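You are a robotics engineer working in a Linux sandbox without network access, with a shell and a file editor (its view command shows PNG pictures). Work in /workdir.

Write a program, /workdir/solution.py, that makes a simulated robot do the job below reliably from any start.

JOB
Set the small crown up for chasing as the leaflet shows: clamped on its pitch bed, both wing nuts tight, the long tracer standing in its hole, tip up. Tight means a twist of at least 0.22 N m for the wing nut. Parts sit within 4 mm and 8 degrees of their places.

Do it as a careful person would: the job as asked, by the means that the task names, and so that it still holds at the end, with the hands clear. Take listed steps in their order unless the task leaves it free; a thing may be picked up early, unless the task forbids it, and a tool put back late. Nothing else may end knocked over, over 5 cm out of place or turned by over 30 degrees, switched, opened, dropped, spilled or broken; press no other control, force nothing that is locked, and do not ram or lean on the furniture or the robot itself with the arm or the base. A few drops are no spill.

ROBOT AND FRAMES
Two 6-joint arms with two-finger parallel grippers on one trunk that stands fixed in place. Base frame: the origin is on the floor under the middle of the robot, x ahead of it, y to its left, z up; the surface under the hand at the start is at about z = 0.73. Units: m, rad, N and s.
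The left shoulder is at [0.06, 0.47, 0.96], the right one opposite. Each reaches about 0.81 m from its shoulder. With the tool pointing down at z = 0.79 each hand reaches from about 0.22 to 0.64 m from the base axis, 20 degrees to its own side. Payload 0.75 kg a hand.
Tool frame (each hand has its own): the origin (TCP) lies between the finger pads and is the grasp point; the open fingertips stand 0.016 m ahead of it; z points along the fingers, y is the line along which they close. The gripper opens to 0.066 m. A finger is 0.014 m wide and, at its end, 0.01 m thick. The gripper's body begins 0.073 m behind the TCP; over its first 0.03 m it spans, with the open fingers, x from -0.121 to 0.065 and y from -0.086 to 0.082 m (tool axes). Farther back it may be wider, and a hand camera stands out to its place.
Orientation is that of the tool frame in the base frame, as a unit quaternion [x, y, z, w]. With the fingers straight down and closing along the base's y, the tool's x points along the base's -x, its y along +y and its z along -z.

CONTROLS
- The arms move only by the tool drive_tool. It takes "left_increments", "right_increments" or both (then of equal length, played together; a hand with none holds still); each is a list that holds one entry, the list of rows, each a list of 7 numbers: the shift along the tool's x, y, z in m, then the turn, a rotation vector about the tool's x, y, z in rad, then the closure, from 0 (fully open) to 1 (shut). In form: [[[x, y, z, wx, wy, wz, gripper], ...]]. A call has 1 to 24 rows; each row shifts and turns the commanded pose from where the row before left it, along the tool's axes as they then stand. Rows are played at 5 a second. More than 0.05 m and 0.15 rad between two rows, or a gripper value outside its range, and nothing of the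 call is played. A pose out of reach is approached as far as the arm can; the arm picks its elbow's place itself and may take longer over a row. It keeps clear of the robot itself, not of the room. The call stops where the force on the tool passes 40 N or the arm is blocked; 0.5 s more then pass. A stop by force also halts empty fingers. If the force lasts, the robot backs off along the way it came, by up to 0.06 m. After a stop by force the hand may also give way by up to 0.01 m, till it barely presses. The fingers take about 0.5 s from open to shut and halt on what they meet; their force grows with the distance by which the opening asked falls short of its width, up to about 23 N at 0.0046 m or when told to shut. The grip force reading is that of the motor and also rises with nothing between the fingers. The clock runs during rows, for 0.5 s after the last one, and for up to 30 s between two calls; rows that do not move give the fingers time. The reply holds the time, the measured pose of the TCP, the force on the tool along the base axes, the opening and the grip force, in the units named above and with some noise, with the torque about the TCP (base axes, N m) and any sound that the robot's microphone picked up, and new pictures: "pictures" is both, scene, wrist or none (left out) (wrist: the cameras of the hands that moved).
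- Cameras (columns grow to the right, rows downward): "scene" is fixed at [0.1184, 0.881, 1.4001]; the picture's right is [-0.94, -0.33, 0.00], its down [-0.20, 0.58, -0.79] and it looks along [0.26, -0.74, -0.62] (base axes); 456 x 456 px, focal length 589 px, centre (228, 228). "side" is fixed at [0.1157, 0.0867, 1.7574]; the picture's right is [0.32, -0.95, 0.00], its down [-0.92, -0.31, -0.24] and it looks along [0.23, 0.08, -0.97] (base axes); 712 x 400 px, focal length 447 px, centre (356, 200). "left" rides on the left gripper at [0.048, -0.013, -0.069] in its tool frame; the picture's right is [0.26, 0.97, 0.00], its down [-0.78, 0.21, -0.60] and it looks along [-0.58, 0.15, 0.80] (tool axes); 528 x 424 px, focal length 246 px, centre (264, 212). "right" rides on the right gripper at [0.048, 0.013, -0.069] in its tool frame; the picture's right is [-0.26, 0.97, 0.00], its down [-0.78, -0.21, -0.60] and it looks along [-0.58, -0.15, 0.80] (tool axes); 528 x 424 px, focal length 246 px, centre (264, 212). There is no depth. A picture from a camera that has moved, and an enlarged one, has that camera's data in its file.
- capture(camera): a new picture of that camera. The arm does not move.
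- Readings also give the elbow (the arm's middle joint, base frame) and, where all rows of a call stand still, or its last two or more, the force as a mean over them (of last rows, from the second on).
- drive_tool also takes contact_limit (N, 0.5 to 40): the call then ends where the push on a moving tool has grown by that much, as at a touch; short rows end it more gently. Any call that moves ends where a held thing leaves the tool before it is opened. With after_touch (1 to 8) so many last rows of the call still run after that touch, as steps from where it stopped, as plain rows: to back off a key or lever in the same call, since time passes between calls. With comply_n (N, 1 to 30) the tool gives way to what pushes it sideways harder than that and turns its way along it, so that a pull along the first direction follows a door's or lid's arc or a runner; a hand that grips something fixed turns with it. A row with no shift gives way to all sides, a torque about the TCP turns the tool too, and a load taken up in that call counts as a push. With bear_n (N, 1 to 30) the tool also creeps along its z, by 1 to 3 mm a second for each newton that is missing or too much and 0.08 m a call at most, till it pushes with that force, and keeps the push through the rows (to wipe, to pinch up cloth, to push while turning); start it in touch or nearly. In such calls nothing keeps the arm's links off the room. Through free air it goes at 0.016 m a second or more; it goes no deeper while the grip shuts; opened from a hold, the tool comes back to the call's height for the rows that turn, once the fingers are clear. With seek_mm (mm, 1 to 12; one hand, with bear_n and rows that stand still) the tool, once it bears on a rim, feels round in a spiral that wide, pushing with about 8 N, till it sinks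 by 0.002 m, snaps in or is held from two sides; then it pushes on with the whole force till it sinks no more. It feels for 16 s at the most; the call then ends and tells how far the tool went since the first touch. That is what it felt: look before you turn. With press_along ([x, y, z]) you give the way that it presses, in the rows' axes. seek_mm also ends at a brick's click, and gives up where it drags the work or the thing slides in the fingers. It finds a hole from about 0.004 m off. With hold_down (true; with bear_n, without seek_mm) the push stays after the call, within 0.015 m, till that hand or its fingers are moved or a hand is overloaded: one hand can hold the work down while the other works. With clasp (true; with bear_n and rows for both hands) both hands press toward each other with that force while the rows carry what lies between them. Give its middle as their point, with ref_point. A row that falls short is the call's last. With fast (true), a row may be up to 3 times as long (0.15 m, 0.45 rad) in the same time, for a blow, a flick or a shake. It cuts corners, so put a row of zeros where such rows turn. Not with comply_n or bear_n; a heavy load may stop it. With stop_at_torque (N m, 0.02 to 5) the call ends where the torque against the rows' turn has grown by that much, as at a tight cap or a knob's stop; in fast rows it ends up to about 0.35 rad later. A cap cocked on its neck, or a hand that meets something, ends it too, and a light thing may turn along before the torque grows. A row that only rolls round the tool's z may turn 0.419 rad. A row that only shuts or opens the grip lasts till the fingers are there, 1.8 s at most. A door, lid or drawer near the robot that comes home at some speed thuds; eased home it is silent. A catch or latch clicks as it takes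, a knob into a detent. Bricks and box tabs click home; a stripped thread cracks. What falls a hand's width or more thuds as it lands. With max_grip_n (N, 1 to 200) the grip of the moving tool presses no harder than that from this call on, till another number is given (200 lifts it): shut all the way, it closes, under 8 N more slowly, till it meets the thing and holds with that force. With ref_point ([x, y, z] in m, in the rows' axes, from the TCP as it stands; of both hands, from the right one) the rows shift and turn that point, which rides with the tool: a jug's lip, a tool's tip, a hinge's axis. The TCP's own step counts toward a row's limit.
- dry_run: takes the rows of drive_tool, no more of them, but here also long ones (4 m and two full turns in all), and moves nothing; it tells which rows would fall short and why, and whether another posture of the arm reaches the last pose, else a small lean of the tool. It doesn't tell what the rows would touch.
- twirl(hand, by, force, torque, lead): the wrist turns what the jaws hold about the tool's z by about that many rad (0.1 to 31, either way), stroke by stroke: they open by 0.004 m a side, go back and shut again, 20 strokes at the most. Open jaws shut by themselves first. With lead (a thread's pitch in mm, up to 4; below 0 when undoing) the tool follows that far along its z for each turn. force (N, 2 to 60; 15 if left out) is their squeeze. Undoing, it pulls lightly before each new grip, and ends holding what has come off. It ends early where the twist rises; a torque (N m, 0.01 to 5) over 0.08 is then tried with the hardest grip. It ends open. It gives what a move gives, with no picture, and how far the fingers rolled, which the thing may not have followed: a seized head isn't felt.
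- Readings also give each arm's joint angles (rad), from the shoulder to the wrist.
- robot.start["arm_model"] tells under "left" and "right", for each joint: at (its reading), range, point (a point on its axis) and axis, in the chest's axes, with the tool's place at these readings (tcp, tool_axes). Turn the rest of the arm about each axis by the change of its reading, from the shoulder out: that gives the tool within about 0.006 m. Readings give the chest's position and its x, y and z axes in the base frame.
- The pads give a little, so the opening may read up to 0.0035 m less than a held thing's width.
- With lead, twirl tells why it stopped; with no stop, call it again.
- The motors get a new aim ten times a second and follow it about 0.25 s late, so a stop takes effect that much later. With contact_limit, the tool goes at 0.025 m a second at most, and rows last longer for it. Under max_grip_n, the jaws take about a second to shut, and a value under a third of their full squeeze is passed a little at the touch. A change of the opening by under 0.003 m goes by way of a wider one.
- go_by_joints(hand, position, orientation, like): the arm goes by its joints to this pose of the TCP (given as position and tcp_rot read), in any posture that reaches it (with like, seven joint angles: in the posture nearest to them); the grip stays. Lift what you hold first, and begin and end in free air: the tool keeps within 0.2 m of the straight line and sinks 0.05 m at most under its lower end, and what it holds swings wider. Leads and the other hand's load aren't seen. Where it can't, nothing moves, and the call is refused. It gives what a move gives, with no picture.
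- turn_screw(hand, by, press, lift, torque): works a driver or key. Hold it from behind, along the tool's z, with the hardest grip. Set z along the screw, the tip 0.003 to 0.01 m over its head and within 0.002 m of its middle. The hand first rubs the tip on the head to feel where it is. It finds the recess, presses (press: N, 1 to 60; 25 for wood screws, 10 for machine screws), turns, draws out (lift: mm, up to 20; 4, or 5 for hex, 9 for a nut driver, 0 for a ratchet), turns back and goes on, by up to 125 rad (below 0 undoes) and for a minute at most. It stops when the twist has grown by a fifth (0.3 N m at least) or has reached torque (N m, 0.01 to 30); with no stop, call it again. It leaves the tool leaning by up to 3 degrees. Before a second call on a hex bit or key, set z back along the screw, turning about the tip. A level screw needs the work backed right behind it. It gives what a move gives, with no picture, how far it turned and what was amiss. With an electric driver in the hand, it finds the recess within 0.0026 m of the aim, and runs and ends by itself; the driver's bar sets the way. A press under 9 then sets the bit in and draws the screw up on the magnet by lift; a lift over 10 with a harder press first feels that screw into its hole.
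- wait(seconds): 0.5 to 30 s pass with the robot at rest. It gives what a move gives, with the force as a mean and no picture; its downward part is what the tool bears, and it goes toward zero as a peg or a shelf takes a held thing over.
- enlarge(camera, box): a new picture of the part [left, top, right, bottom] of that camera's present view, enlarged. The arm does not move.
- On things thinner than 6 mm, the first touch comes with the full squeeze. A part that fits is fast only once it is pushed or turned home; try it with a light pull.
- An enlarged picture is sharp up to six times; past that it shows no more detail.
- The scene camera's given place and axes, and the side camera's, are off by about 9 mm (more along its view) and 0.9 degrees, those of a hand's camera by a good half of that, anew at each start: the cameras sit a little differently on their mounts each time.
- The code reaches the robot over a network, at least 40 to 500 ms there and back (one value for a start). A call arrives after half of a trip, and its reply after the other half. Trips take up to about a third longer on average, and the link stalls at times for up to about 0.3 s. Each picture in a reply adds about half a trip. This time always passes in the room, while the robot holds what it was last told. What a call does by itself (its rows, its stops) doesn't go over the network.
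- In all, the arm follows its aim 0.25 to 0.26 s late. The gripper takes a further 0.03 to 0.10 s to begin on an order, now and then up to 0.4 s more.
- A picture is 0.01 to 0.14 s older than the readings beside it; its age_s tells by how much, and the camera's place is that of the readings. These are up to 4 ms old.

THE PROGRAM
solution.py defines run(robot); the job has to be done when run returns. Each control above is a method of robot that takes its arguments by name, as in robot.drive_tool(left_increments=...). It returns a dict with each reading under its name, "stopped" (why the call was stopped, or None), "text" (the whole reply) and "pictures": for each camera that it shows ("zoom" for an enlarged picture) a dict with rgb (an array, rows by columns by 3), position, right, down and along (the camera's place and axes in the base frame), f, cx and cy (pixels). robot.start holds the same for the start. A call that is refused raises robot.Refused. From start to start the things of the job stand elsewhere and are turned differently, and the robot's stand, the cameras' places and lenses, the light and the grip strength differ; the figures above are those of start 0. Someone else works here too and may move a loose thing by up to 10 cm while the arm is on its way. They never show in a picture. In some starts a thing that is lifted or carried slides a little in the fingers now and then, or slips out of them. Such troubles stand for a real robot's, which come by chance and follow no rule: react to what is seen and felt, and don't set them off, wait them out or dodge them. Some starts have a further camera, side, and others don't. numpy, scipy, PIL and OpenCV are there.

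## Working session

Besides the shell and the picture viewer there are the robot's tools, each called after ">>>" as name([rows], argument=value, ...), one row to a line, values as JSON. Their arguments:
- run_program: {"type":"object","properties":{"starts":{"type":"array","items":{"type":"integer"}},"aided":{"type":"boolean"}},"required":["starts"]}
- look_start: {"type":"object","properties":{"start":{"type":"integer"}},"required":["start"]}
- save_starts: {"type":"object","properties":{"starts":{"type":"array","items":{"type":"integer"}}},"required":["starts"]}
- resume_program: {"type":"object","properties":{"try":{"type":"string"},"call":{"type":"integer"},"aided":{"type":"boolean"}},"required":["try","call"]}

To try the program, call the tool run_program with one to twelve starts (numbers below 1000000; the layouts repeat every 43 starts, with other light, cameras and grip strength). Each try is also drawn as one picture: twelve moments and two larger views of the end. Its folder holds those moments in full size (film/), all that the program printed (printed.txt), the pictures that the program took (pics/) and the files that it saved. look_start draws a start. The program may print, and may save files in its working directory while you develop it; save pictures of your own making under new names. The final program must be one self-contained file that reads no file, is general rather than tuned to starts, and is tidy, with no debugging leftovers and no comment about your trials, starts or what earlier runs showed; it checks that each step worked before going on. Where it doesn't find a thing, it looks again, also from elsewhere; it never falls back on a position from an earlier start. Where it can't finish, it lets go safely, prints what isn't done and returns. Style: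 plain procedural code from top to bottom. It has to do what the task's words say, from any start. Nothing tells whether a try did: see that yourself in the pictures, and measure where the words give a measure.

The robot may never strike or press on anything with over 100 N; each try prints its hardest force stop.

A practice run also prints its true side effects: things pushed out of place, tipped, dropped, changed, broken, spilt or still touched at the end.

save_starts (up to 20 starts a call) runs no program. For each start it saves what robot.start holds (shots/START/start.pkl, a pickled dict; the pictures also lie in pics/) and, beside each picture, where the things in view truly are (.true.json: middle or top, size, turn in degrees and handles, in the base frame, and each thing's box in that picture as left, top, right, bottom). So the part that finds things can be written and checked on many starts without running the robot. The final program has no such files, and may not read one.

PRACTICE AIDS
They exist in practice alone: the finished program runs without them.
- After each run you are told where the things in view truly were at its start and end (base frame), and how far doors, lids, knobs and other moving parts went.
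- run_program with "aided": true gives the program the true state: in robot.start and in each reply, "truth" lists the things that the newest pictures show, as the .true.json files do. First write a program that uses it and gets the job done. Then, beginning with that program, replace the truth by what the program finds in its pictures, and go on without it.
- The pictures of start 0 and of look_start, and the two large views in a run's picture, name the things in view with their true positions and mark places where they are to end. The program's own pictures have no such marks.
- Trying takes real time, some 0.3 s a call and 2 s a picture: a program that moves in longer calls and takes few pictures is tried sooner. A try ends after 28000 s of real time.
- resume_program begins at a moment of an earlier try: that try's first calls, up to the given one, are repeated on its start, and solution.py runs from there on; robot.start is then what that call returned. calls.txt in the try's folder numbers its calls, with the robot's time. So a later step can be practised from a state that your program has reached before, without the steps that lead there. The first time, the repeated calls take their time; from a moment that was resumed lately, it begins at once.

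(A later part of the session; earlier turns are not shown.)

```bash
cd /workdir; ls; cat devlib.py
```

```text
an1.py
an2.py
an3.py
an4.py
an5.py
an6.py
an7.py
an8.py
ba.py
cs.pkl
devlib.py
fit0.py
kin.py
mont.py
pics
runs
shots
solution.py
start0
tab.py
tab2.py
vis0.py
import numpy as np, pickle, time
from scipy.spatial.transform import Rotation as Rot
LOG=[]
def call(robot,name,**kw):
    r=getattr(robot,name)(**kw)
    LOG.append((name,kw,r))
    return r
def save():
    pickle.dump(LOG,open('log.pkl','wb'))
def T(R,p):
    M=np.eye(4); M[:3,:3]=R; M[:3,3]=p; return M
def pose(r,h):
    return T(Rot.from_quat(r[h+'_tcp_rot']).as_matrix(),r[h+'_position'])
DOWN=np.diag([-1.,1,-1])
def Rz(a): c,s=np.cos(a),np.sin(a); return np.array([[c,-s,0],[s,c,0],[0,0,1]])
def Ry(a): c,s=np.cos(a),np.sin(a); return np.array([[c,0,s],[0,1,0],[-s,0,c]])
def Rx(a): c,s=np.cos(a),np.sin(a); return np.array([[1,0,0],[0,c,-s],[0,s,c]])
def down(yaw=0,pitch=0,roll=0):
    return Rot.from_euler('xyz',[roll,pitch,yaw],degrees=True).as_matrix()@DOWN
SG={'left':-1,'right':1}
L1=np.hypot(.3,.06);OFF=np.arctan2(.06,.3);L2=.3;L3=.2
LO=np.array([-3.0,-1.78,.3,-3.0,0.15,-3.0]);HI=np.array([3.0,1.19,3.05,3.0,2.15,3.0])
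def shoulder(h): return np.array([.06,-.47*SG[h],.96])
def fk(h,q):
    s=SG[h];A=Rz(s*q[0]);B=A@Ry(q[1]+q[2]);R=B@Rz(s*q[3])@Ry(q[4])@Rz(s*q[5])
    return T(R,shoulder(h)+L1*(A@Ry(q[1]+OFF))[:,2]+L2*B[:,2]+L3*R[:,2])
def ik(h,G,check=True):
    s=SG[h];w=G[:3,3]-L3*G[:3,2]-shoulder(h);d=np.linalg.norm(w)
    c=(d*d-L1*L1-L2*L2)/(2*L1*L2)
    if c>1: return None
    e=np.arccos(c);a=np.arctan2(w[1],w[0])
    u=np.arctan2(np.hypot(w[0],w[1]),w[2])-np.arctan2(L2*np.sin(e),L1+L2*c)
    W=(Rz(a)@Ry(u+e)).T@G[:3,:3]
    q=np.array([s*a,u-OFF,e+OFF,s*np.arctan2(W[1,2],W[0,2]),np.arccos(W[2,2]),s*np.arctan2(W[2,1],-W[2,0])])
    return q if not check or ((q>LO).all() and (q<HI).all()) else None
def joints(r,h): return np.array(r[h+'_joint angles'])[[0,1,3,4,5,6]]
def drive(robot,h,rw,**kw):
    while rw:
        r=call(robot,'drive_tool',**{h+'_increments':[rw[:24]]},**(kw if len(rw)<=24 else {k:v for k,v in kw.items() if k!='pictures'})); rw=rw[24:]
        if r['stopped'] or 'out of reach' in r['text']: print('STOP',r['stopped'],[l for l in r['text'].split('\n') if 'reach' in l]); CMD[h]=pose(r,h); break
    return r
def show(r,h,tag=''):
    P=pose(r,h); e=Rot.from_matrix(P[:3,:3]@DOWN.T).as_euler('xyz',degrees=True)
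    print(tag,r['clock'],np.round(P[:3,3]*1000,1),np.round(e,2),r[h+'_force'],r[h+'_torque'],r[h+'_finger_gap'],r[h+'_gripper_force'],r['stopped'] or '')
CMD={}
def step(A,B,g):
    D=np.linalg.inv(A)@B
    return [float(x) for x in [*D[:3,3],*Rot.from_matrix(D[:3,:3]).as_rotvec(),g]]
def goto(robot,h,G,g=0,**kw):
    if h not in CMD: CMD[h]=pose(robot.start,h)
    A=CMD[h];qa=ik(h,A,False);qb=ik(h,G)
    if qb is None: print('unreachable'); return None
    for n in range(1,200):
        P=[A]
        for t in np.arange(1,n+1)/n:
            M=fk(h,qa+(qb-qa)*t); M[2,3]=max(M[2,3],A[2,3]+(G[2,3]-A[2,3])*t); P.append(M)
        rw=[step(a,b,g) for a,b in zip(P,P[1:])]
        if max(np.linalg.norm(r[:3]) for r in rw)<.035 and max(np.linalg.norm(r[3:6]) for r in rw)<.14: break
    CMD[h]=G
    return drive(robot,h,rw+[[0,0,0,0,0,0,g]]*2,**kw)
def campose(p):
    return T(np.array([p['right'],p['down'],p['along']]).T,p['position'])
def zoom_at(robot,cam,p,X,z):
    c=np.linalg.inv(campose(p))@np.r_[X,1]
    u=p['cx']+p['f']*c[0]/c[2]; v=p['cy']+p['f']*c[1]/c[2]
    H,W=p['rgb'].shape[:2]; w=W/z/2; hh=H/z/2
    u=np.clip(u,w,W-w); v=np.clip(v,hh,H-hh)
    return call(robot,'enlarge',camera=cam,box=[int(u-w),int(v-hh),int(u+w),int(v+hh)])
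def view(X,dist,yaw,pitch,roll=0,up=18):
    """tool pose whose camera sees X at dist, 'up' degrees above the picture's middle"""
    R=down(yaw,pitch,roll); a=np.radians(35-up)
    return T(R,X-R@(np.array([.048,0,-.069])+dist*np.array([-np.sin(a),0,np.cos(a)])))
```

```bash
cd /workdir; cat fit0.py; cat vis0.py; cat kin.py; cat tab2.py; cat mont.py
```

```text
from vis0 import *
from scipy.spatial import ConvexHull
def solid(points):
    hull=ConvexHull(points); eq=hull.equations
    i,k=np.nonzero(hull.neighbors>np.arange(len(eq))[:,None]); j=hull.neighbors[i,k]
    bend=(eq[i,:3]*eq[j,:3]).sum(1); i,j,k,bend=[v[bend<.99999] for v in (i,j,k,bend)]
    a=hull.points[hull.simplices[i,(k+1)%3]]; b=hull.points[hull.simplices[i,(k+2)%3]]
    return dict(planes=np.unique(eq.round(7),axis=0),edges=np.stack([a,b,eq[i,:3],eq[j,:3]],1),sharp=bend<.8,points=hull.points[hull.vertices])
def box(x,y,z): return solid([[a,b,c] for a in x for b in y for c in z])
def ring(r,z,at=(0,0),n=24):
    t=np.arange(n)*2*np.pi/n
    return np.c_[at[0]+r*np.cos(t),at[1]+r*np.sin(t),np.full(n,z)]
def turned(prof,at=(0,0),n=24): return solid(np.vstack([ring(r,z,at,n) for r,z in prof]))
def mark(loop,normal):
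    loop=np.array(loop,float); n=np.tile(normal,(len(loop),1))
    return dict(planes=None,edges=np.stack([loop,np.roll(loop,-1,0),n,n],1),sharp=np.ones(len(loop),bool))
def rect(x,y,z): return [[x[0],y[0],z],[x[1],y[0],z],[x[1],y[1],z],[x[0],y[1],z]]
def hidden(X,eye,planes):
    s=X@planes[:,:3].T+planes[:,3]+1e-4; e=planes[:,:3]@eye+planes[:,3]+1e-4
    with np.errstate(all='ignore'): t=s/(s-e)
    lo=np.where(s>0,np.where(e<0,t,2),0).max(1); hi=np.where((s<=0)&(e>0),t,1).min(1)
    return lo<hi
def outline(model,eye,angle):
    out=[]
    for k,b in enumerate(model):
        if b.get('mute'): continue
        E=b['edges']; f0=((eye-E[:,0])*E[:,2]).sum(1)>0; f1=((eye-E[:,0])*E[:,3]).sum(1)>0
        use=(f0!=f1)|(f0&f1&b['sharp']); E=E[use]; sil=(f0!=f1)[use]
        d=E[:,1]-E[:,0]; v=eye-E[:,0]
        L=np.linalg.norm(np.cross(d,v),axis=1)/(v*v).sum(1)/angle
        c=np.r_[0,np.cumsum(L)]; s=np.arange(.5,c[-1]); i=np.searchsorted(c,s)-1
        X=E[i,0]+d[i]*((s-c[i])/L[i])[:,None]
        N=np.cross(d[i],eye-X); N*=np.where((N*(E[i,2]+E[i,3])).sum(1)<0,-1,1)[:,None]/np.linalg.norm(N,axis=1)[:,None]
        out.append(np.c_[X,N,sil[i],np.full(len(i),k)])
    out=np.vstack(out)
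    for b in model:
        if b['planes'] is not None: out=out[~hidden(out[:,:3],eye,b['planes'])]
    return out
def draw(p,C,model,im=None,scale=1,col=(0,255,0)):
    if im is None: im=cv2.resize(p['rgb'],None,fx=scale,fy=scale,interpolation=cv2.INTER_CUBIC)
    o=outline(model,C[:3,3],3/p['f']/scale)
    for u,v in np.round((proj(p,C,o[:,:3])+.5)*scale-.5).astype(int):
        if 0<=u<im.shape[1] and 0<=v<im.shape[0]: im[v,u]=col
    return im
def fitcam(p,C,model,radii=(16,8,4,3),mask=None,sig=None):
    """C camera in the model frame"""
    im=cv2.GaussianBlur(p['rgb'].astype(np.float32),(0,0),.7)@np.array([[.33,.33,.33],[1.2,-1.2,0],[.6,.6,-1.2]],np.float32).T
    H,W=im.shape[:2]; C0=C.copy(); xt=np.zeros(6)
    for R in radii:
        o=outline(model,C[:3,3],4/p['f']); X=o[:,:3]; N=o[:,3:6]
        uv=proj(p,C,X); n=(N@C[:3,:3])[:,:2]; n/=np.linalg.norm(n,axis=1)[:,None]
        ok=(uv>R+1).all(1)&(uv<[W-R-2,H-R-2]).all(1)&((X-C[:3,3])@C[:3,2]>.01)
        if mask is not None: ok[ok]=~mask[uv[ok,1].astype(int),uv[ok,0].astype(int)]
        X,uv,n,o=X[ok],uv[ok],n[ok],o[ok]
        s=np.arange(-R-.5,R+.6,.5); g=(uv[:,None]+n[:,None]*s[:,None]).astype(np.float32)
        pr=cv2.remap(im,g[...,0],g[...,1],cv2.INTER_CUBIC); resp=np.linalg.norm(pr[:,2:]-pr[:,:-2],axis=2); s=s[1:-1]
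        pk=(resp[:,1:-1]>=resp[:,:-2])&(resp[:,1:-1]>resp[:,2:])
        pos=s[1:-1]+.25*(resp[:,:-2]-resp[:,2:])/np.minimum(resp[:,:-2]-2*resp[:,1:-1]+resp[:,2:],-1e-6)
        st=pk*resp[:,1:-1]**2/(resp[:,1:-1]**2+8**2); pos=np.where(pk,pos,0)
        Jm=np.stack([((proj(p,C,X@delta(e)[:3,:3].T+e[:3])-uv)*n).sum(1)/1e-5 for e in np.eye(6)*1e-5],1)
        x=np.zeros(6); I=np.diag(1/np.array(sig if sig is not None else [.03]*3+[.1]*3)**2)
        for sg in np.geomspace(R/2,max(R/6,.6),8):
            w=st*np.exp(-.5*((pos-(Jm@x)[:,None])/sg)**2); tot=w.sum(1)
            m=(w*pos).sum(1)/(tot+1e-9); wt=tot/(tot+.15)
            x=np.linalg.solve((Jm.T*wt)@Jm/sg**2+I,(Jm.T*wt)@m/sg**2-I@xt)
        C=np.linalg.inv(delta(x))@C; xt+=x
    return C,dict(score=wt.mean(),X=X,res=m-Jm@x,wt=wt,o=o,uv=uv+n*m[:,None],n=n,rms=np.sqrt((wt*(m-Jm@x)**2).sum()/wt.sum()))
def basemodel(top=.032,foot=.006,pk=(.0305,.023,.058),hole=(-.085,.0075),sx=.068,sy=.044,rf=.011,hf=.004,rp=.0075,zs=.1,zt=.1235):
    m=[box((-.085,.085),(-.12,.12),(foot,top)),dict(box((-.087,.087),(-.122,.122),(0,foot)),mute=True),
       mark(rect((-pk[0],pk[0]),(pk[1]-pk[2],pk[1]+pk[2]),top),(0,0,1)),mark(rect((-hole[1],hole[1]),(hole[0]-hole[1],hole[0]+hole[1]),top),(0,0,1))]
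    for x in (-sx,sx):
        m+=[turned([(rf,top),(rf,top+hf)],(x,sy)),turned([(rp,top+hf),(rp,zs)],(x,sy)),turned([(.004,zs),(.004,zt)],(x,sy))]
    return m
def sheet(p,C,O,U,V,ur,vr,res=.0001,grid=.005,gam=.8):
    """plane through O, U to the right, V up"""
    u=np.arange(ur[0],ur[1],res); v=np.arange(vr[1],vr[0],-res)
    X=np.array(O)+u[None,:,None]*np.array(U)+v[:,None,None]*np.array(V)
    uv=proj(p,C,X.reshape(-1,3)).reshape(len(v),len(u),2).astype(np.float32)
    im=cv2.remap(p['rgb'],uv[...,0],uv[...,1],cv2.INTER_CUBIC); im=(255*(im/255.)**gam).astype(np.uint8); ov=im.copy()
    for a in np.arange(np.ceil(ur[0]/grid),ur[1]/grid)*grid:
        x=int(round((a-ur[0])/res)); cv2.line(ov,(x,0),(x,len(v)),(0,255,255),1); cv2.putText(im,'%d'%round(a*1e3),(x+2,10),0,.35,(255,255,0))
    for a in np.arange(np.ceil(vr[0]/grid),vr[1]/grid)*grid:
        y=int(round((vr[1]-a)/res)); cv2.line(ov,(0,y),(len(u),y),(0,255,255),1); cv2.putText(im,'%d'%round(a*1e3),(0,y-2),0,.35,(255,255,0))
    return np.maximum(im,cv2.addWeighted(im,.7,ov,.3,0))
def facing(C,O):
    d=np.array(O)-C[:3,3]; d[2]=0; d/=np.linalg.norm(d); return np.array([d[1],-d[0],0])
import numpy as np, cv2, pickle
from devlib import *
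from scipy.optimize import least_squares
np.set_printoptions(precision=4,suppress=True,linewidth=200)
def pics(run):
    L=pickle.load(open(f'runs/{run}/log.pkl','rb')); out=[]; last=None; cam=None
    for n,kw,r in L:
        if 'clock' in r: last=r
        for c,p in r['pictures'].items():
            p=dict(p); p['cam']=kw.get('camera',c) if c=='zoom' else c; p['kind']=c; p['r']=last; out.append(p)
    return out
def proj(p,C,X):
    c=(np.atleast_2d(X)-C[:3,3])@C[:3,:3]
    return c[:,:2]/c[:,2:]*p['f']+[p['cx']-.5,p['cy']-.5]
def back(p,C,uv,z):
    uv=np.atleast_2d(uv).astype(float); d=np.c_[(uv-[p['cx']-.5,p['cy']-.5])/p['f'],np.ones(len(uv))]@C[:3,:3].T
    return C[:3,3]+d*((z-C[2,3])/d[:,2:])
def ortho(p,C,z,x0,x1,y0,y1,res):
    X,Y=np.meshgrid(np.arange(x1,x0,-res),np.arange(y1,y0,-res),indexing='ij')
    uv=proj(p,C,np.c_[X.ravel(),Y.ravel(),np.full(X.size,z)]).reshape(*X.shape,2).astype(np.float32)
    return cv2.remap(p['rgb'],uv[...,0],uv[...,1],cv2.INTER_CUBIC)
def delta(x): return T(Rot.from_rotvec(x[3:6]).as_matrix(),x[:3])
import numpy as np
from scipy.spatial.transform import Rotation as Rot
J=[0,1,3,4,5,6]
def rotv(w):
    t=np.linalg.norm(w)
    if t<1e-12: return np.eye(3)
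    k=w/t; K=np.array([[0,-k[2],k[1]],[k[2],0,-k[0]],[-k[1],k[0],0]])
    return np.eye(3)+np.sin(t)*K+(1-np.cos(t))*K@K
def model(start,h):
    m=start['arm_model'][h]
    ax=np.array(m['axis'])[J]; ax/=np.linalg.norm(ax,axis=1)[:,None]
    U,_,V=np.linalg.svd(np.array(m['tool_axes']).T)
    c=np.array([0,0,0.96])
    return dict(at=np.array(m['at'])[J],ax=ax,pt=np.array(m['point'])[J]+c,R=U@V,p=np.array(m['tcp'])+c,rng=np.array(m['range'])[J])
def fk(m,q,jac=False):
    R=np.eye(3);t=np.zeros(3);A=[];P=[]
    for i in range(6):
        a=R@m['ax'][i];p=R@m['pt'][i]+t;A.append(a);P.append(p)
        Q=rotv(a*(q[i]-m['at'][i])); R=Q@R; t=Q@(t-p)+p
    M=np.eye(4);M[:3,:3]=R@m['R'];M[:3,3]=R@m['p']+t
    if not jac: return M
    A=np.array(A);P=np.array(P)
    return M,np.vstack([np.cross(A,M[:3,3]-P).T,A.T])
def ik(m,G,q):
    q=np.array(q,float)
    for i in range(50):
        M,Jm=fk(m,q,True)
        e=np.r_[G[:3,3]-M[:3,3],Rot.from_matrix(G[:3,:3]@M[:3,:3].T).as_rotvec()]
        if np.abs(e).max()<1e-7: break
        d=np.linalg.solve(Jm.T@Jm+1e-6*np.eye(6),Jm.T@e); q+=d*min(1,0.4/np.abs(d).max())
    return q
import json,glob,pickle,os
import numpy as np
def truth(s):
    th={}
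    for f in glob.glob(f'shots/{s}/pics/*.true.json'):
        for t in json.load(open(f))['things']:
            th[(t['name'],tuple(t['centre']))]=t
    return [th[k] for k in sorted(th)]
if __name__=='__main__':
  for s in range(48):
    th=truth(s)
    d=pickle.load(open(f'shots/{s}/start.pkl','rb'))
    g=lambda n:[t for t in th if t['name']==n]
    c=g('chasing clamp')[0]; c0=np.array(c['centre'][:2])
    f=lambda t:'(%.3f %.3f z%.3f y%d t%d)'%(*(np.array(t['centre'][:2])-c0),t['centre'][2],t['yaw'],t['tilt'])
    print(s,'S' if 'side' in d['pictures'] else '-',c['centre'],c['yaw'],'bed',*map(f,g('pitch bed')),'bar',*map(f,g('clamp bar')),'nut',*map(f,g('wing nut')), '|',*map(f,g('long tracer')),*map(f,g('small pitch-filled crown')))
  names=set()
  for s in range(48):
    names|={t['name'] for t in truth(s)}
  print(names)
from PIL import Image, ImageDraw
import numpy as np, sys
def mont(ims, cols, out, scale=1.0, labels=None):
    ims=[Image.open(i).convert('RGB') if isinstance(i,str) else (Image.fromarray(np.ascontiguousarray(i)) if isinstance(i,np.ndarray) else i) for i in ims]
    ims=[i.convert('RGB') for i in ims]
    if scale!=1: ims=[i.resize((int(i.width*scale),int(i.height*scale)),Image.LANCZOS if scale<1 else Image.BICUBIC) for i in ims]
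    w=max(i.width for i in ims); h=max(i.height for i in ims)
    rows=(len(ims)+cols-1)//cols
    M=Image.new('RGB',(w*cols,h*rows))
    d=ImageDraw.Draw(M)
    for k,i in enumerate(ims):
        M.paste(i,((k%cols)*w,(k//cols)*h))
        if labels: d.text(((k%cols)*w+3,(k//cols)*h+3),str(labels[k]),fill=(255,255,0))
    M.save(out)
```

View /workdir/start0/pics/000_side.png

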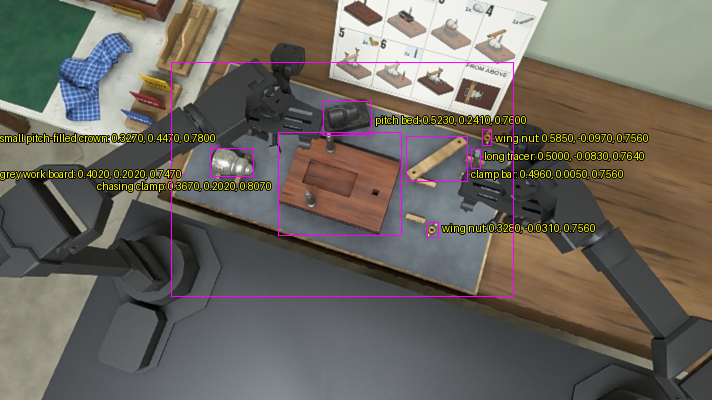

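View /workdir/start0/pics/000_left.png

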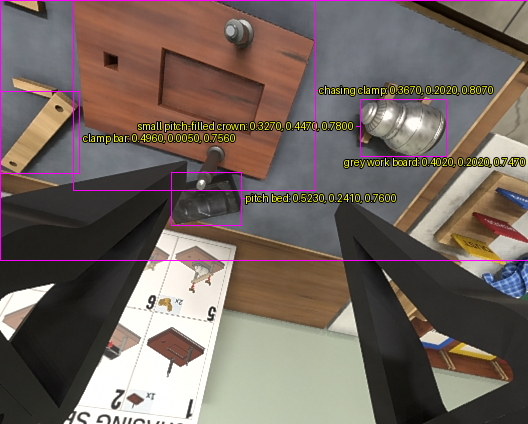

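```bash
cd /workdir; python3 tab2.py; cat solution.py | tail -50; ls runs runs/007_start3 runs/008_start3
```

```text
0 S [0.367, 0.202, 0.807] -90.0 bed (0.156 0.039 z0.760 y-58 t0) bar (0.129 -0.197 z0.756 y-126 t13) nut (-0.039 -0.233 z0.756 y-20 t0) (0.218 -0.299 z0.756 y4 t0) | (0.133 -0.285 z0.764 y-90 t90) (-0.040 0.245 z0.780 y0 t90)
1 S [0.367, 0.102, 0.807] -90.0 bed (0.183 0.102 z0.760 y110 t0) bar (-0.022 -0.242 z0.752 y46 t0) nut (-0.055 -0.152 z0.756 y-2 t0) (0.190 -0.124 z0.756 y-36 t0) | (0.133 -0.285 z0.764 y-90 t90) (-0.040 0.245 z0.780 y0 t90)
2 S [0.367, 0.002, 0.807] -90.0 bed (0.098 0.327 z0.760 y17 t0) bar (0.159 -0.067 z0.752 y-16 t0) nut (-0.044 -0.295 z0.756 y126 t0) (0.043 -0.282 z0.756 y30 t0) | (0.133 -0.285 z0.764 y-90 t90) (-0.040 0.245 z0.780 y0 t90)
3 S [0.417, 0.052, 0.807] -90.0 bed (0.081 0.184 z0.760 y175 t0) bar (0.020 -0.190 z0.761 y-90 t0) nut (-0.061 -0.322 z0.756 y34 t0) (0.204 -0.155 z0.756 y-128 t0) | (0.133 -0.285 z0.764 y-90 t90) (-0.040 0.245 z0.780 y0 t90)
4 S [0.367, 0.002, 0.807] -90.0 bed (0.043 0.302 z0.760 y-83 t0) bar (-0.024 -0.297 z0.752 y-126 t0) nut (0.114 -0.347 z0.756 y71 t0) (0.130 -0.187 z0.756 y99 t0) | (0.133 -0.285 z0.764 y-90 t90) (-0.040 0.245 z0.780 y0 t90)
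5 S [0.417, 0.002, 0.807] -90.0 bed (0.134 0.226 z0.760 y-116 t0) bar (0.020 -0.190 z0.761 y-90 t0) nut (0.055 -0.242 z0.756 y-99 t0) (0.146 -0.069 z0.756 y132 t0) | (0.133 -0.285 z0.764 y-90 t90) (-0.040 0.245 z0.780 y0 t90)
6 S [0.417, 0.052, 0.807] -90.0 bed (0.083 0.297 z0.760 y-144 t0) bar (0.057 -0.326 z0.752 y-83 t0) nut (0.055 -0.240 z0.756 y-98 t0) (0.181 -0.047 z0.756 y-15 t0) | (0.133 -0.285 z0.764 y-90 t90) (-0.040 0.245 z0.780 y0 t90)
7 S [0.367, 0.002, 0.807] -90.0 bed (0.168 0.312 z0.760 y-34 t0) bar (0.186 -0.072 z0.752 y172 t0) nut (0.002 -0.281 z0.756 y92 t0) (0.126 -0.238 z0.756 y145 t0) | (0.133 -0.285 z0.764 y-90 t90) (-0.040 0.245 z0.780 y0 t90)
8 S [0.417, 0.002, 0.807] -90.0 bed (0.125 0.265 z0.760 y137 t0) bar (0.020 -0.190 z0.761 y-90 t0) nut (0.072 -0.236 z0.756 y-144 t0) (0.125 -0.341 z0.756 y46 t0) | (0.133 -0.285 z0.764 y-90 t90) (-0.040 0.245 z0.780 y0 t90)
9 S [0.417, -0.048, 0.807] -90.0 bed (0.109 0.196 z0.760 y165 t0) bar (0.155 -0.132 z0.752 y153 t0) nut (-0.116 -0.316 z0.756 y7 t0) (-0.097 -0.206 z0.756 y-23 t0) | (0.133 -0.285 z0.764 y-90 t90) (-0.040 0.245 z0.780 y0 t90)
10 S [0.367, 0.002, 0.807] -90.0 bed (0.177 0.279 z0.760 y-81 t0) bar (0.145 -0.210 z0.752 y-56 t0) nut (0.112 -0.361 z0.756 y-7 t0) (0.151 -0.059 z0.756 y171 t0) | (0.133 -0.285 z0.764 y-90 t90) (-0.040 0.245 z0.780 y0 t90)
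11 S [0.417, 0.052, 0.807] -90.0 bed (0.125 0.309 z0.760 y-153 t0) bar (0.020 -0.190 z0.761 y-90 t0) nut (-0.074 -0.354 z0.756 y-54 t0) (-0.023 -0.300 z0.756 y141 t0) | (0.133 -0.285 z0.764 y-90 t90) (-0.040 0.245 z0.780 y0 t90)
12 S [0.417, 0.052, 0.807] -90.0 bed (0.095 0.221 z0.760 y14 t0) bar (-0.016 -0.239 z0.752 y-90 t0) nut (-0.124 -0.187 z0.756 y100 t0) (0.207 -0.183 z0.756 y-7 t0) | (0.133 -0.285 z0.764 y-90 t90) (-0.040 0.245 z0.780 y0 t90)
13 S [0.417, 0.002, 0.807] -90.0 bed (0.044 0.222 z0.760 y-99 t0) bar (0.136 -0.140 z0.752 y-7 t0) nut (-0.041 -0.149 z0.756 y9 t0) (0.192 -0.149 z0.756 y89 t0) | (0.133 -0.285 z0.764 y-90 t90) (-0.040 0.245 z0.780 y0 t90)
14 S [0.367, 0.202, 0.807] -90.0 bed (0.166 -0.044 z0.760 y-95 t0) bar (0.043 -0.228 z0.756 y-94 t13) nut (-0.073 -0.254 z0.756 y-105 t0) (-0.044 -0.381 z0.741 y26 t0) | (0.133 -0.285 z0.764 y-90 t90) (-0.040 0.245 z0.780 y0 t90)
15 S [0.417, -0.048, 0.807] -90.0 bed (0.045 0.198 z0.760 y-86 t0) bar (0.137 -0.108 z0.752 y-168 t0) nut (-0.023 -0.244 z0.756 y132 t0) (0.043 -0.254 z0.756 y16 t0) | (0.133 -0.285 z0.764 y-90 t90) (-0.040 0.245 z0.780 y0 t90)
16 S [0.467, 0.102, 0.807] -90.0 bed (0.165 0.280 z0.760 y123 t0) bar (0.020 -0.190 z0.761 y-90 t0) nut (0.017 -0.300 z0.756 y-110 t0) (0.089 -0.355 z0.756 y-90 t0) | (0.133 -0.285 z0.764 y-90 t90) (-0.040 0.245 z0.780 y0 t90)
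17 S [0.367, 0.002, 0.807] -90.0 bed (0.169 0.259 z0.760 y130 t0) bar (0.110 -0.357 z0.752 y-89 t0) nut (-0.055 -0.225 z0.756 y-131 t0) (0.185 -0.109 z0.756 y130 t0) | (0.133 -0.285 z0.764 y-90 t90) (-0.040 0.245 z0.780 y0 t90)
18 S [0.417, -0.048, 0.807] -90.0 bed (0.096 0.195 z0.760 y97 t0) bar (0.104 -0.209 z0.752 y125 t0) nut (-0.053 -0.247 z0.756 y152 t0) (-0.031 -0.399 z0.738 y-3 t98) | (0.133 -0.285 z0.764 y-90 t90) (-0.040 0.245 z0.780 y0 t90)
19 S [0.367, 0.002, 0.807] -90.0 bed (0.155 0.244 z0.760 y41 t0) bar (0.000 -0.265 z0.756 y141 t11) nut (0.006 -0.389 z0.738 y35 t98) (0.139 -0.161 z0.756 y81 t0) | (0.133 -0.285 z0.764 y-90 t90) (-0.040 0.245 z0.780 y0 t90)
20 S [0.467, 0.102, 0.807] -90.0 bed (0.114 0.310 z0.760 y108 t0) bar (-0.011 -0.350 z0.752 y93 t0) nut (-0.110 -0.225 z0.756 y169 t0) (0.142 -0.324 z0.756 y-1 t0) | (0.133 -0.285 z0.764 y-90 t90) (-0.040 0.245 z0.780 y0 t90)
21 S [0.367, 0.002, 0.807] -90.0 bed (0.060 0.262 z0.760 y111 t0) bar (0.040 -0.234 z0.752 y-87 t0) nut (0.124 -0.066 z0.756 y172 t0) (0.162 -0.119 z0.756 y-113 t0) | (0.133 -0.285 z0.764 y-90 t90) (-0.040 0.245 z0.780 y0 t90)
22 S [0.417, 0.052, 0.807] -90.0 bed (0.136 0.183 z0.760 y90 t0) bar (-0.041 -0.342 z0.752 y91 t0) nut (-0.007 -0.153 z0.756 y-165 t0) (0.127 -0.332 z0.756 y-50 t0) | (0.133 -0.285 z0.764 y-90 t90) (-0.040 0.245 z0.780 y0 t90)
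23 S [0.367, -0.098, 0.807] -90.0 bed (0.080 0.223 z0.760 y-38 t0) bar (-0.005 -0.351 z0.752 y-97 t0) nut (0.015 -0.147 z0.756 y176 t0) (0.215 -0.285 z0.756 y-101 t0) | (0.133 -0.285 z0.764 y-90 t90) (-0.040 0.245 z0.780 y0 t90)
24 S [0.467, 0.102, 0.807] -90.0 bed (0.142 0.184 z0.760 y164 t0) bar (0.028 -0.239 z0.752 y-80 t0) nut (-0.071 -0.310 z0.756 y26 t0) (0.185 -0.343 z0.756 y-40 t0) | (0.133 -0.285 z0.764 y-90 t90) (-0.040 0.245 z0.780 y0 t90)
25 S [0.417, -0.048, 0.807] -90.0 bed (0.118 0.286 z0.760 y-151 t0) bar (0.128 -0.113 z0.752 y1 t0) nut (-0.104 -0.171 z0.756 y-90 t0) (-0.038 -0.398 z0.738 y-3 t98) | (0.133 -0.285 z0.764 y-90 t90) (-0.040 0.245 z0.780 y0 t90)
26 S [0.367, 0.002, 0.807] -90.0 bed (0.081 0.236 z0.760 y21 t0) bar (0.162 -0.095 z0.752 y30 t0) nut (-0.091 -0.298 z0.756 y175 t0) (0.048 -0.244 z0.756 y-62 t0) | (0.133 -0.285 z0.764 y-90 t90) (-0.040 0.245 z0.780 y0 t90)
27 S [0.367, 0.002, 0.807] -90.0 bed (0.064 0.235 z0.760 y178 t0) bar (-0.025 -0.261 z0.752 y57 t0) nut (0.131 -0.115 z0.756 y-74 t0) (0.172 -0.249 z0.756 y176 t0) | (0.133 -0.285 z0.764 y-90 t90) (-0.040 0.245 z0.780 y0 t90)
28 S [0.367, 0.002, 0.807] -90.0 bed (0.124 0.312 z0.760 y-124 t0) bar (0.130 -0.233 z0.752 y101 t0) nut (-0.032 -0.154 z0.756 y168 t0) (0.046 -0.304 z0.756 y-14 t0) | (0.133 -0.285 z0.764 y-90 t90) (-0.040 0.245 z0.780 y0 t90)
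29 S [0.367, 0.052, 0.807] -90.0 bed (0.104 0.318 z0.760 y-165 t0) bar (0.020 -0.190 z0.761 y-90 t0) nut (-0.086 -0.317 z0.756 y-171 t0) (0.090 -0.250 z0.756 y-27 t0) | (0.133 -0.285 z0.764 y-90 t90) (-0.040 0.245 z0.780 y0 t90)
30 S [0.417, -0.048, 0.807] -90.0 bed (0.061 0.351 z0.760 y-89 t0) bar (0.020 -0.190 z0.761 y-90 t0) nut (-0.120 -0.226 z0.756 y-34 t0) (-0.095 -0.284 z0.756 y-61 t0) | (0.133 -0.285 z0.764 y-90 t90) (-0.040 0.245 z0.780 y0 t90)
31 S [0.417, 0.102, 0.807] -90.0 bed (0.180 0.248 z0.760 y94 t0) bar (-0.011 -0.250 z0.752 y98 t0) nut (-0.130 -0.142 z0.756 y-91 t0) (-0.024 -0.334 z0.756 y144 t0) | (0.133 -0.285 z0.764 y-90 t90) (-0.040 0.245 z0.780 y0 t90)
32 S [0.417, -0.048, 0.807] -90.0 bed (0.129 0.228 z0.760 y-36 t0) bar (0.129 -0.244 z0.752 y-98 t0) nut (-0.047 -0.322 z0.756 y-56 t0) (0.147 -0.093 z0.756 y-57 t0) | (0.133 -0.285 z0.764 y-90 t90) (-0.040 0.245 z0.780 y0 t90)
33 S [0.367, -0.048, 0.807] -90.0 bed (0.160 0.101 z0.760 y136 t0) bar (0.155 -0.121 z0.752 y23 t0) nut (0.032 -0.213 z0.756 y81 t0) (0.142 -0.366 z0.756 y15 t0) | (0.133 -0.285 z0.764 y-90 t90) (-0.040 0.245 z0.780 y0 t90)
34 S [0.367, -0.098, 0.807] -90.0 bed (0.112 0.284 z0.760 y-84 t0) bar (0.015 -0.267 z0.756 y150 t7) nut (0.104 -0.386 z0.738 y7 t98) (0.152 -0.222 z0.756 y-4 t0) | (0.133 -0.285 z0.764 y-90 t90) (-0.040 0.245 z0.780 y0 t90)
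35 S [0.417, -0.098, 0.807] -90.0 bed (0.138 0.206 z0.760 y159 t0) bar (-0.036 -0.250 z0.752 y-70 t0) nut (0.080 -0.337 z0.756 y83 t0) (0.129 -0.236 z0.756 y38 t0) | (0.133 -0.285 z0.764 y-90 t90) (-0.040 0.245 z0.780 y0 t90)
36 S [0.367, 0.002, 0.807] -90.0 bed (0.086 0.274 z0.760 y61 t0) bar (0.102 -0.180 z0.758 y79 t6) nut (0.126 -0.369 z0.756 y-112 t0) (0.135 0.017 z0.756 y156 t0) | (0.133 -0.285 z0.764 y-90 t90) (-0.040 0.245 z0.780 y0 t90)
37 S [0.467, 0.052, 0.807] -90.0 bed (0.135 0.310 z0.760 y34 t0) bar (-0.028 -0.268 z0.757 y-174 t5) nut (0.052 -0.270 z0.756 y-121 t0) (0.109 -0.337 z0.756 y162 t0) | (0.133 -0.285 z0.764 y-90 t90) (-0.040 0.245 z0.780 y0 t90)
38 S [0.367, 0.002, 0.807] -90.0 bed (0.139 0.280 z0.760 y-155 t0) bar (0.000 -0.293 z0.752 y6 t0) nut (0.097 -0.244 z0.756 y166 t0) (0.195 -0.162 z0.756 y3 t0) | (0.133 -0.285 z0.764 y-90 t90) (-0.040 0.245 z0.780 y0 t90)
39 S [0.417, -0.098, 0.807] -90.0 bed (0.088 0.324 z0.760 y-100 t0) bar (0.020 -0.190 z0.761 y-90 t0) nut (0.001 -0.349 z0.756 y-127 t0) (0.202 -0.174 z0.756 y19 t0) | (0.133 -0.285 z0.764 y-90 t90) (-0.040 0.245 z0.780 y0 t90)
40 S [0.417, 0.002, 0.807] -90.0 bed (0.113 0.286 z0.760 y39 t0) bar (0.020 -0.190 z0.761 y-90 t0) nut (0.152 -0.023 z0.756 y39 t0) (0.159 -0.175 z0.756 y-18 t0) | (0.133 -0.285 z0.764 y-90 t90) (-0.040 0.245 z0.780 y0 t90)
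41 S [0.367, 0.002, 0.807] -90.0 bed (0.047 0.306 z0.760 y-107 t0) bar (0.155 -0.179 z0.752 y170 t0) nut (-0.101 -0.341 z0.756 y95 t0) (0.037 -0.318 z0.756 y6 t0) | (0.132 -0.285 z0.764 y-90 t90) (-0.040 0.245 z0.780 y0 t90)
42 S [0.417, -0.048, 0.807] -90.0 bed (0.072 0.330 z0.760 y-31 t0) bar (0.020 -0.190 z0.761 y-90 t0) nut (0.087 -0.367 z0.756 y-112 t0) (0.196 -0.133 z0.756 y146 t0) | (0.133 -0.285 z0.764 y-90 t90) (-0.040 0.245 z0.780 y0 t90)
43 S [0.367, 0.202, 0.807] -90.0 bed (0.156 0.039 z0.760 y-58 t0) bar (0.129 -0.197 z0.756 y-126 t13) nut (-0.039 -0.233 z0.756 y-20 t0) (0.218 -0.299 z0.756 y4 t0) | (0.133 -0.285 z0.764 y-90 t90) (-0.040 0.245 z0.780 y0 t90)
44 S [0.367, 0.102, 0.807] -90.0 bed (0.183 0.102 z0.760 y110 t0) bar (-0.022 -0.242 z0.752 y46 t0) nut (-0.055 -0.152 z0.756 y-2 t0) (0.190 -0.124 z0.756 y-36 t0) | (0.133 -0.285 z0.764 y-90 t90) (-0.040 0.245 z0.780 y0 t90)
45 S [0.367, 0.002, 0.807] -90.0 bed (0.098 0.327 z0.760 y17 t0) bar (0.159 -0.067 z0.752 y-15 t0) nut (-0.044 -0.295 z0.756 y126 t0) (0.043 -0.282 z0.756 y30 t0) | (0.133 -0.285 z0.764 y-90 t90) (-0.040 0.245 z0.780 y0 t90)
46 S [0.417, 0.052, 0.807] -90.0 bed (0.081 0.184 z0.760 y175 t0) bar (0.020 -0.190 z0.761 y-90 t0) nut (-0.061 -0.322 z0.756 y34 t0) (0.204 -0.155 z0.756 y-128 t0) | (0.133 -0.285 z0.764 y-90 t90) (-0.040 0.245 z0.780 y0 t90)
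47 S [0.367, 0.002, 0.807] -90.0 bed (0.043 0.302 z0.760 y-83 t0) bar (-0.024 -0.297 z0.752 y-126 t0) nut (0.114 -0.347 z0.756 y71 t0) (0.130 -0.187 z0.756 y99 t0) | (0.133 -0.285 z0.764 y-90 t90) (-0.040 0.245 z0.780 y0 t90)
{'small pitch-filled crown', 'red name plate', 'long tracer', 'plate block', 'leaflet', 'wing nut', 'yellow name plate', 'clamp bar', 'chasing clamp', 'grey work board', 'blue name plate', 'pitch bed'}
    return drive(robot,h,rw+[[0,0,0,0,0,0,g]]*2,**kw)
def campose(p):
    return T(np.array([p['right'],p['down'],p['along']]).T,p['position'])
def zoom_at(robot,cam,p,X,z):
    c=np.linalg.inv(campose(p))@np.r_[X,1]
    u=p['cx']+p['f']*c[0]/c[2]; v=p['cy']+p['f']*c[1]/c[2]
    H,W=p['rgb'].shape[:2]; w=W/z/2; hh=H/z/2
    u=np.clip(u,w,W-w); v=np.clip(v,hh,H-hh)
    return call(robot,'enlarge',camera=cam,box=[int(u-w),int(v-hh),int(u+w),int(v+hh)])
def view(X,dist,yaw,pitch,roll=0,up=18):
    """tool pose whose camera sees X at dist, 'up' degrees above the picture's middle"""
    R=down(yaw,pitch,roll); a=np.radians(35-up)
    return T(R,X-R@(np.array([.048,0,-.069])+dist*np.array([-np.sin(a),0,np.cos(a)])))
def shot(robot,h,X,dist,y,p,zs,ro=0,via=None,up=18):
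    G=view(np.array(X),dist,y,p,ro,up)
    if ik(h,G) is None: print('skip',X,dist,y,p,G[:3,3]); return
    if via:
        A=G.copy(); A[2,3]=via; goto(robot,h,A)
    r=goto(robot,h,G); call(robot,'wait',seconds=2); r=call(robot,'drive_tool',**{h+'_increments':[[[0,0,0,0,0,0,0]]]},pictures='wrist'); show(r,h,'shot')
    for Y,z in zs: zoom_at(robot,h,r['pictures'][h],np.array(Y),z)
    if via: goto(robot,h,A)
    return r
def run(robot):
    r=robot.start; LOG.append(('start',{},r))
    c=np.array([.417,.052,.745])
    goto(robot,'left',T(down(0),[0.33,0.40,1.05]))
    goto(robot,'right',T(down(0),[0.33,-0.25,1.0]))
    s1=c+[-.068,.044,.11]; s2=c+[.068,.044,.11]; ho=c+[0,-.085,.03]
    shot(robot,'right',c+[-.02,.0,.06],.21,80,-48,[(s1,6),(s2,6),(s1-[0,0,.07],5),(ho,6)],via=.95)
    shot(robot,'right',ho,.19,80,0,[(ho,6),(c+[0,-.03,.03],3)],via=.95)
    shot(robot,'right',c+[.02,-.19,.015],.24,85,-52,[(c+[.02,-.19,.015],2.5),(c+[.0,-.19,.015],6),(c+[-.04,-.19,.015],6)],via=.93)
    tr=np.array([.55,-.233,.764])
    shot(robot,'right',tr,.20,80,-48,[(tr,2.5),(tr+[.04,0,0],6),(tr-[.04,0,0],6)],via=.93)
    nu=np.array([.356,-.27,.756])
    shot(robot,'right',nu,.24,124,-52,[(nu,6)],via=.93)
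    goto(robot,'right',T(down(0),[0.33,-0.35,1.0]))
    cr=np.array([.377,.297,.78])
    shot(robot,'left',cr,.24,0,10,[(cr,3)],via=.98)
    shot(robot,'left',cr,.24,-50,-45,[(cr,3)],via=.98)
    bd=np.array([.498,.236,.76])
    shot(robot,'left',bd,.26,-85,-35,[(bd,3)],via=.98)
    shot(robot,'left',c+[0,.03,.05],.22,-90,-40,[(s1,6),(s2,6),(c+[0,-.03,.03],4)],via=.98)
    goto(robot,'left',T(down(0),[0.33,0.3,1.0]))
    goto(robot,'right',T(down(90,-60),[0.33,-0.05,0.99]))
    for y,g in ((0,0),(-90,0),(-90,1),(-90,.6),(-180,0)):
        r=goto(robot,'left',T(down(y),[0.33,0.10,0.98]),g)
        r=call(robot,'wait',seconds=1); show(r,'left')
        p=call(robot,'capture',camera='right')['pictures']['right']; zoom_at(robot,'right',p,pose(r,'left')[:3,3]+[0,0,.02],3.5)
        p=call(robot,'capture',camera='left')['pictures']['left']; zoom_at(robot,'left',p,pose(r,'left')[:3,3]-[0,0,.01],2 if g==0 else 3)
    save()
runs:
004_start0
005_start3
006_start3
007_start3
008_start3

runs/007_start3:
calls.txt
film
film.png
log.pkl
pics
printed.txt
solution.py

runs/008_start3:
calls.txt
film
film.png
log.pkl
pics
printed.txt
solution.py
```

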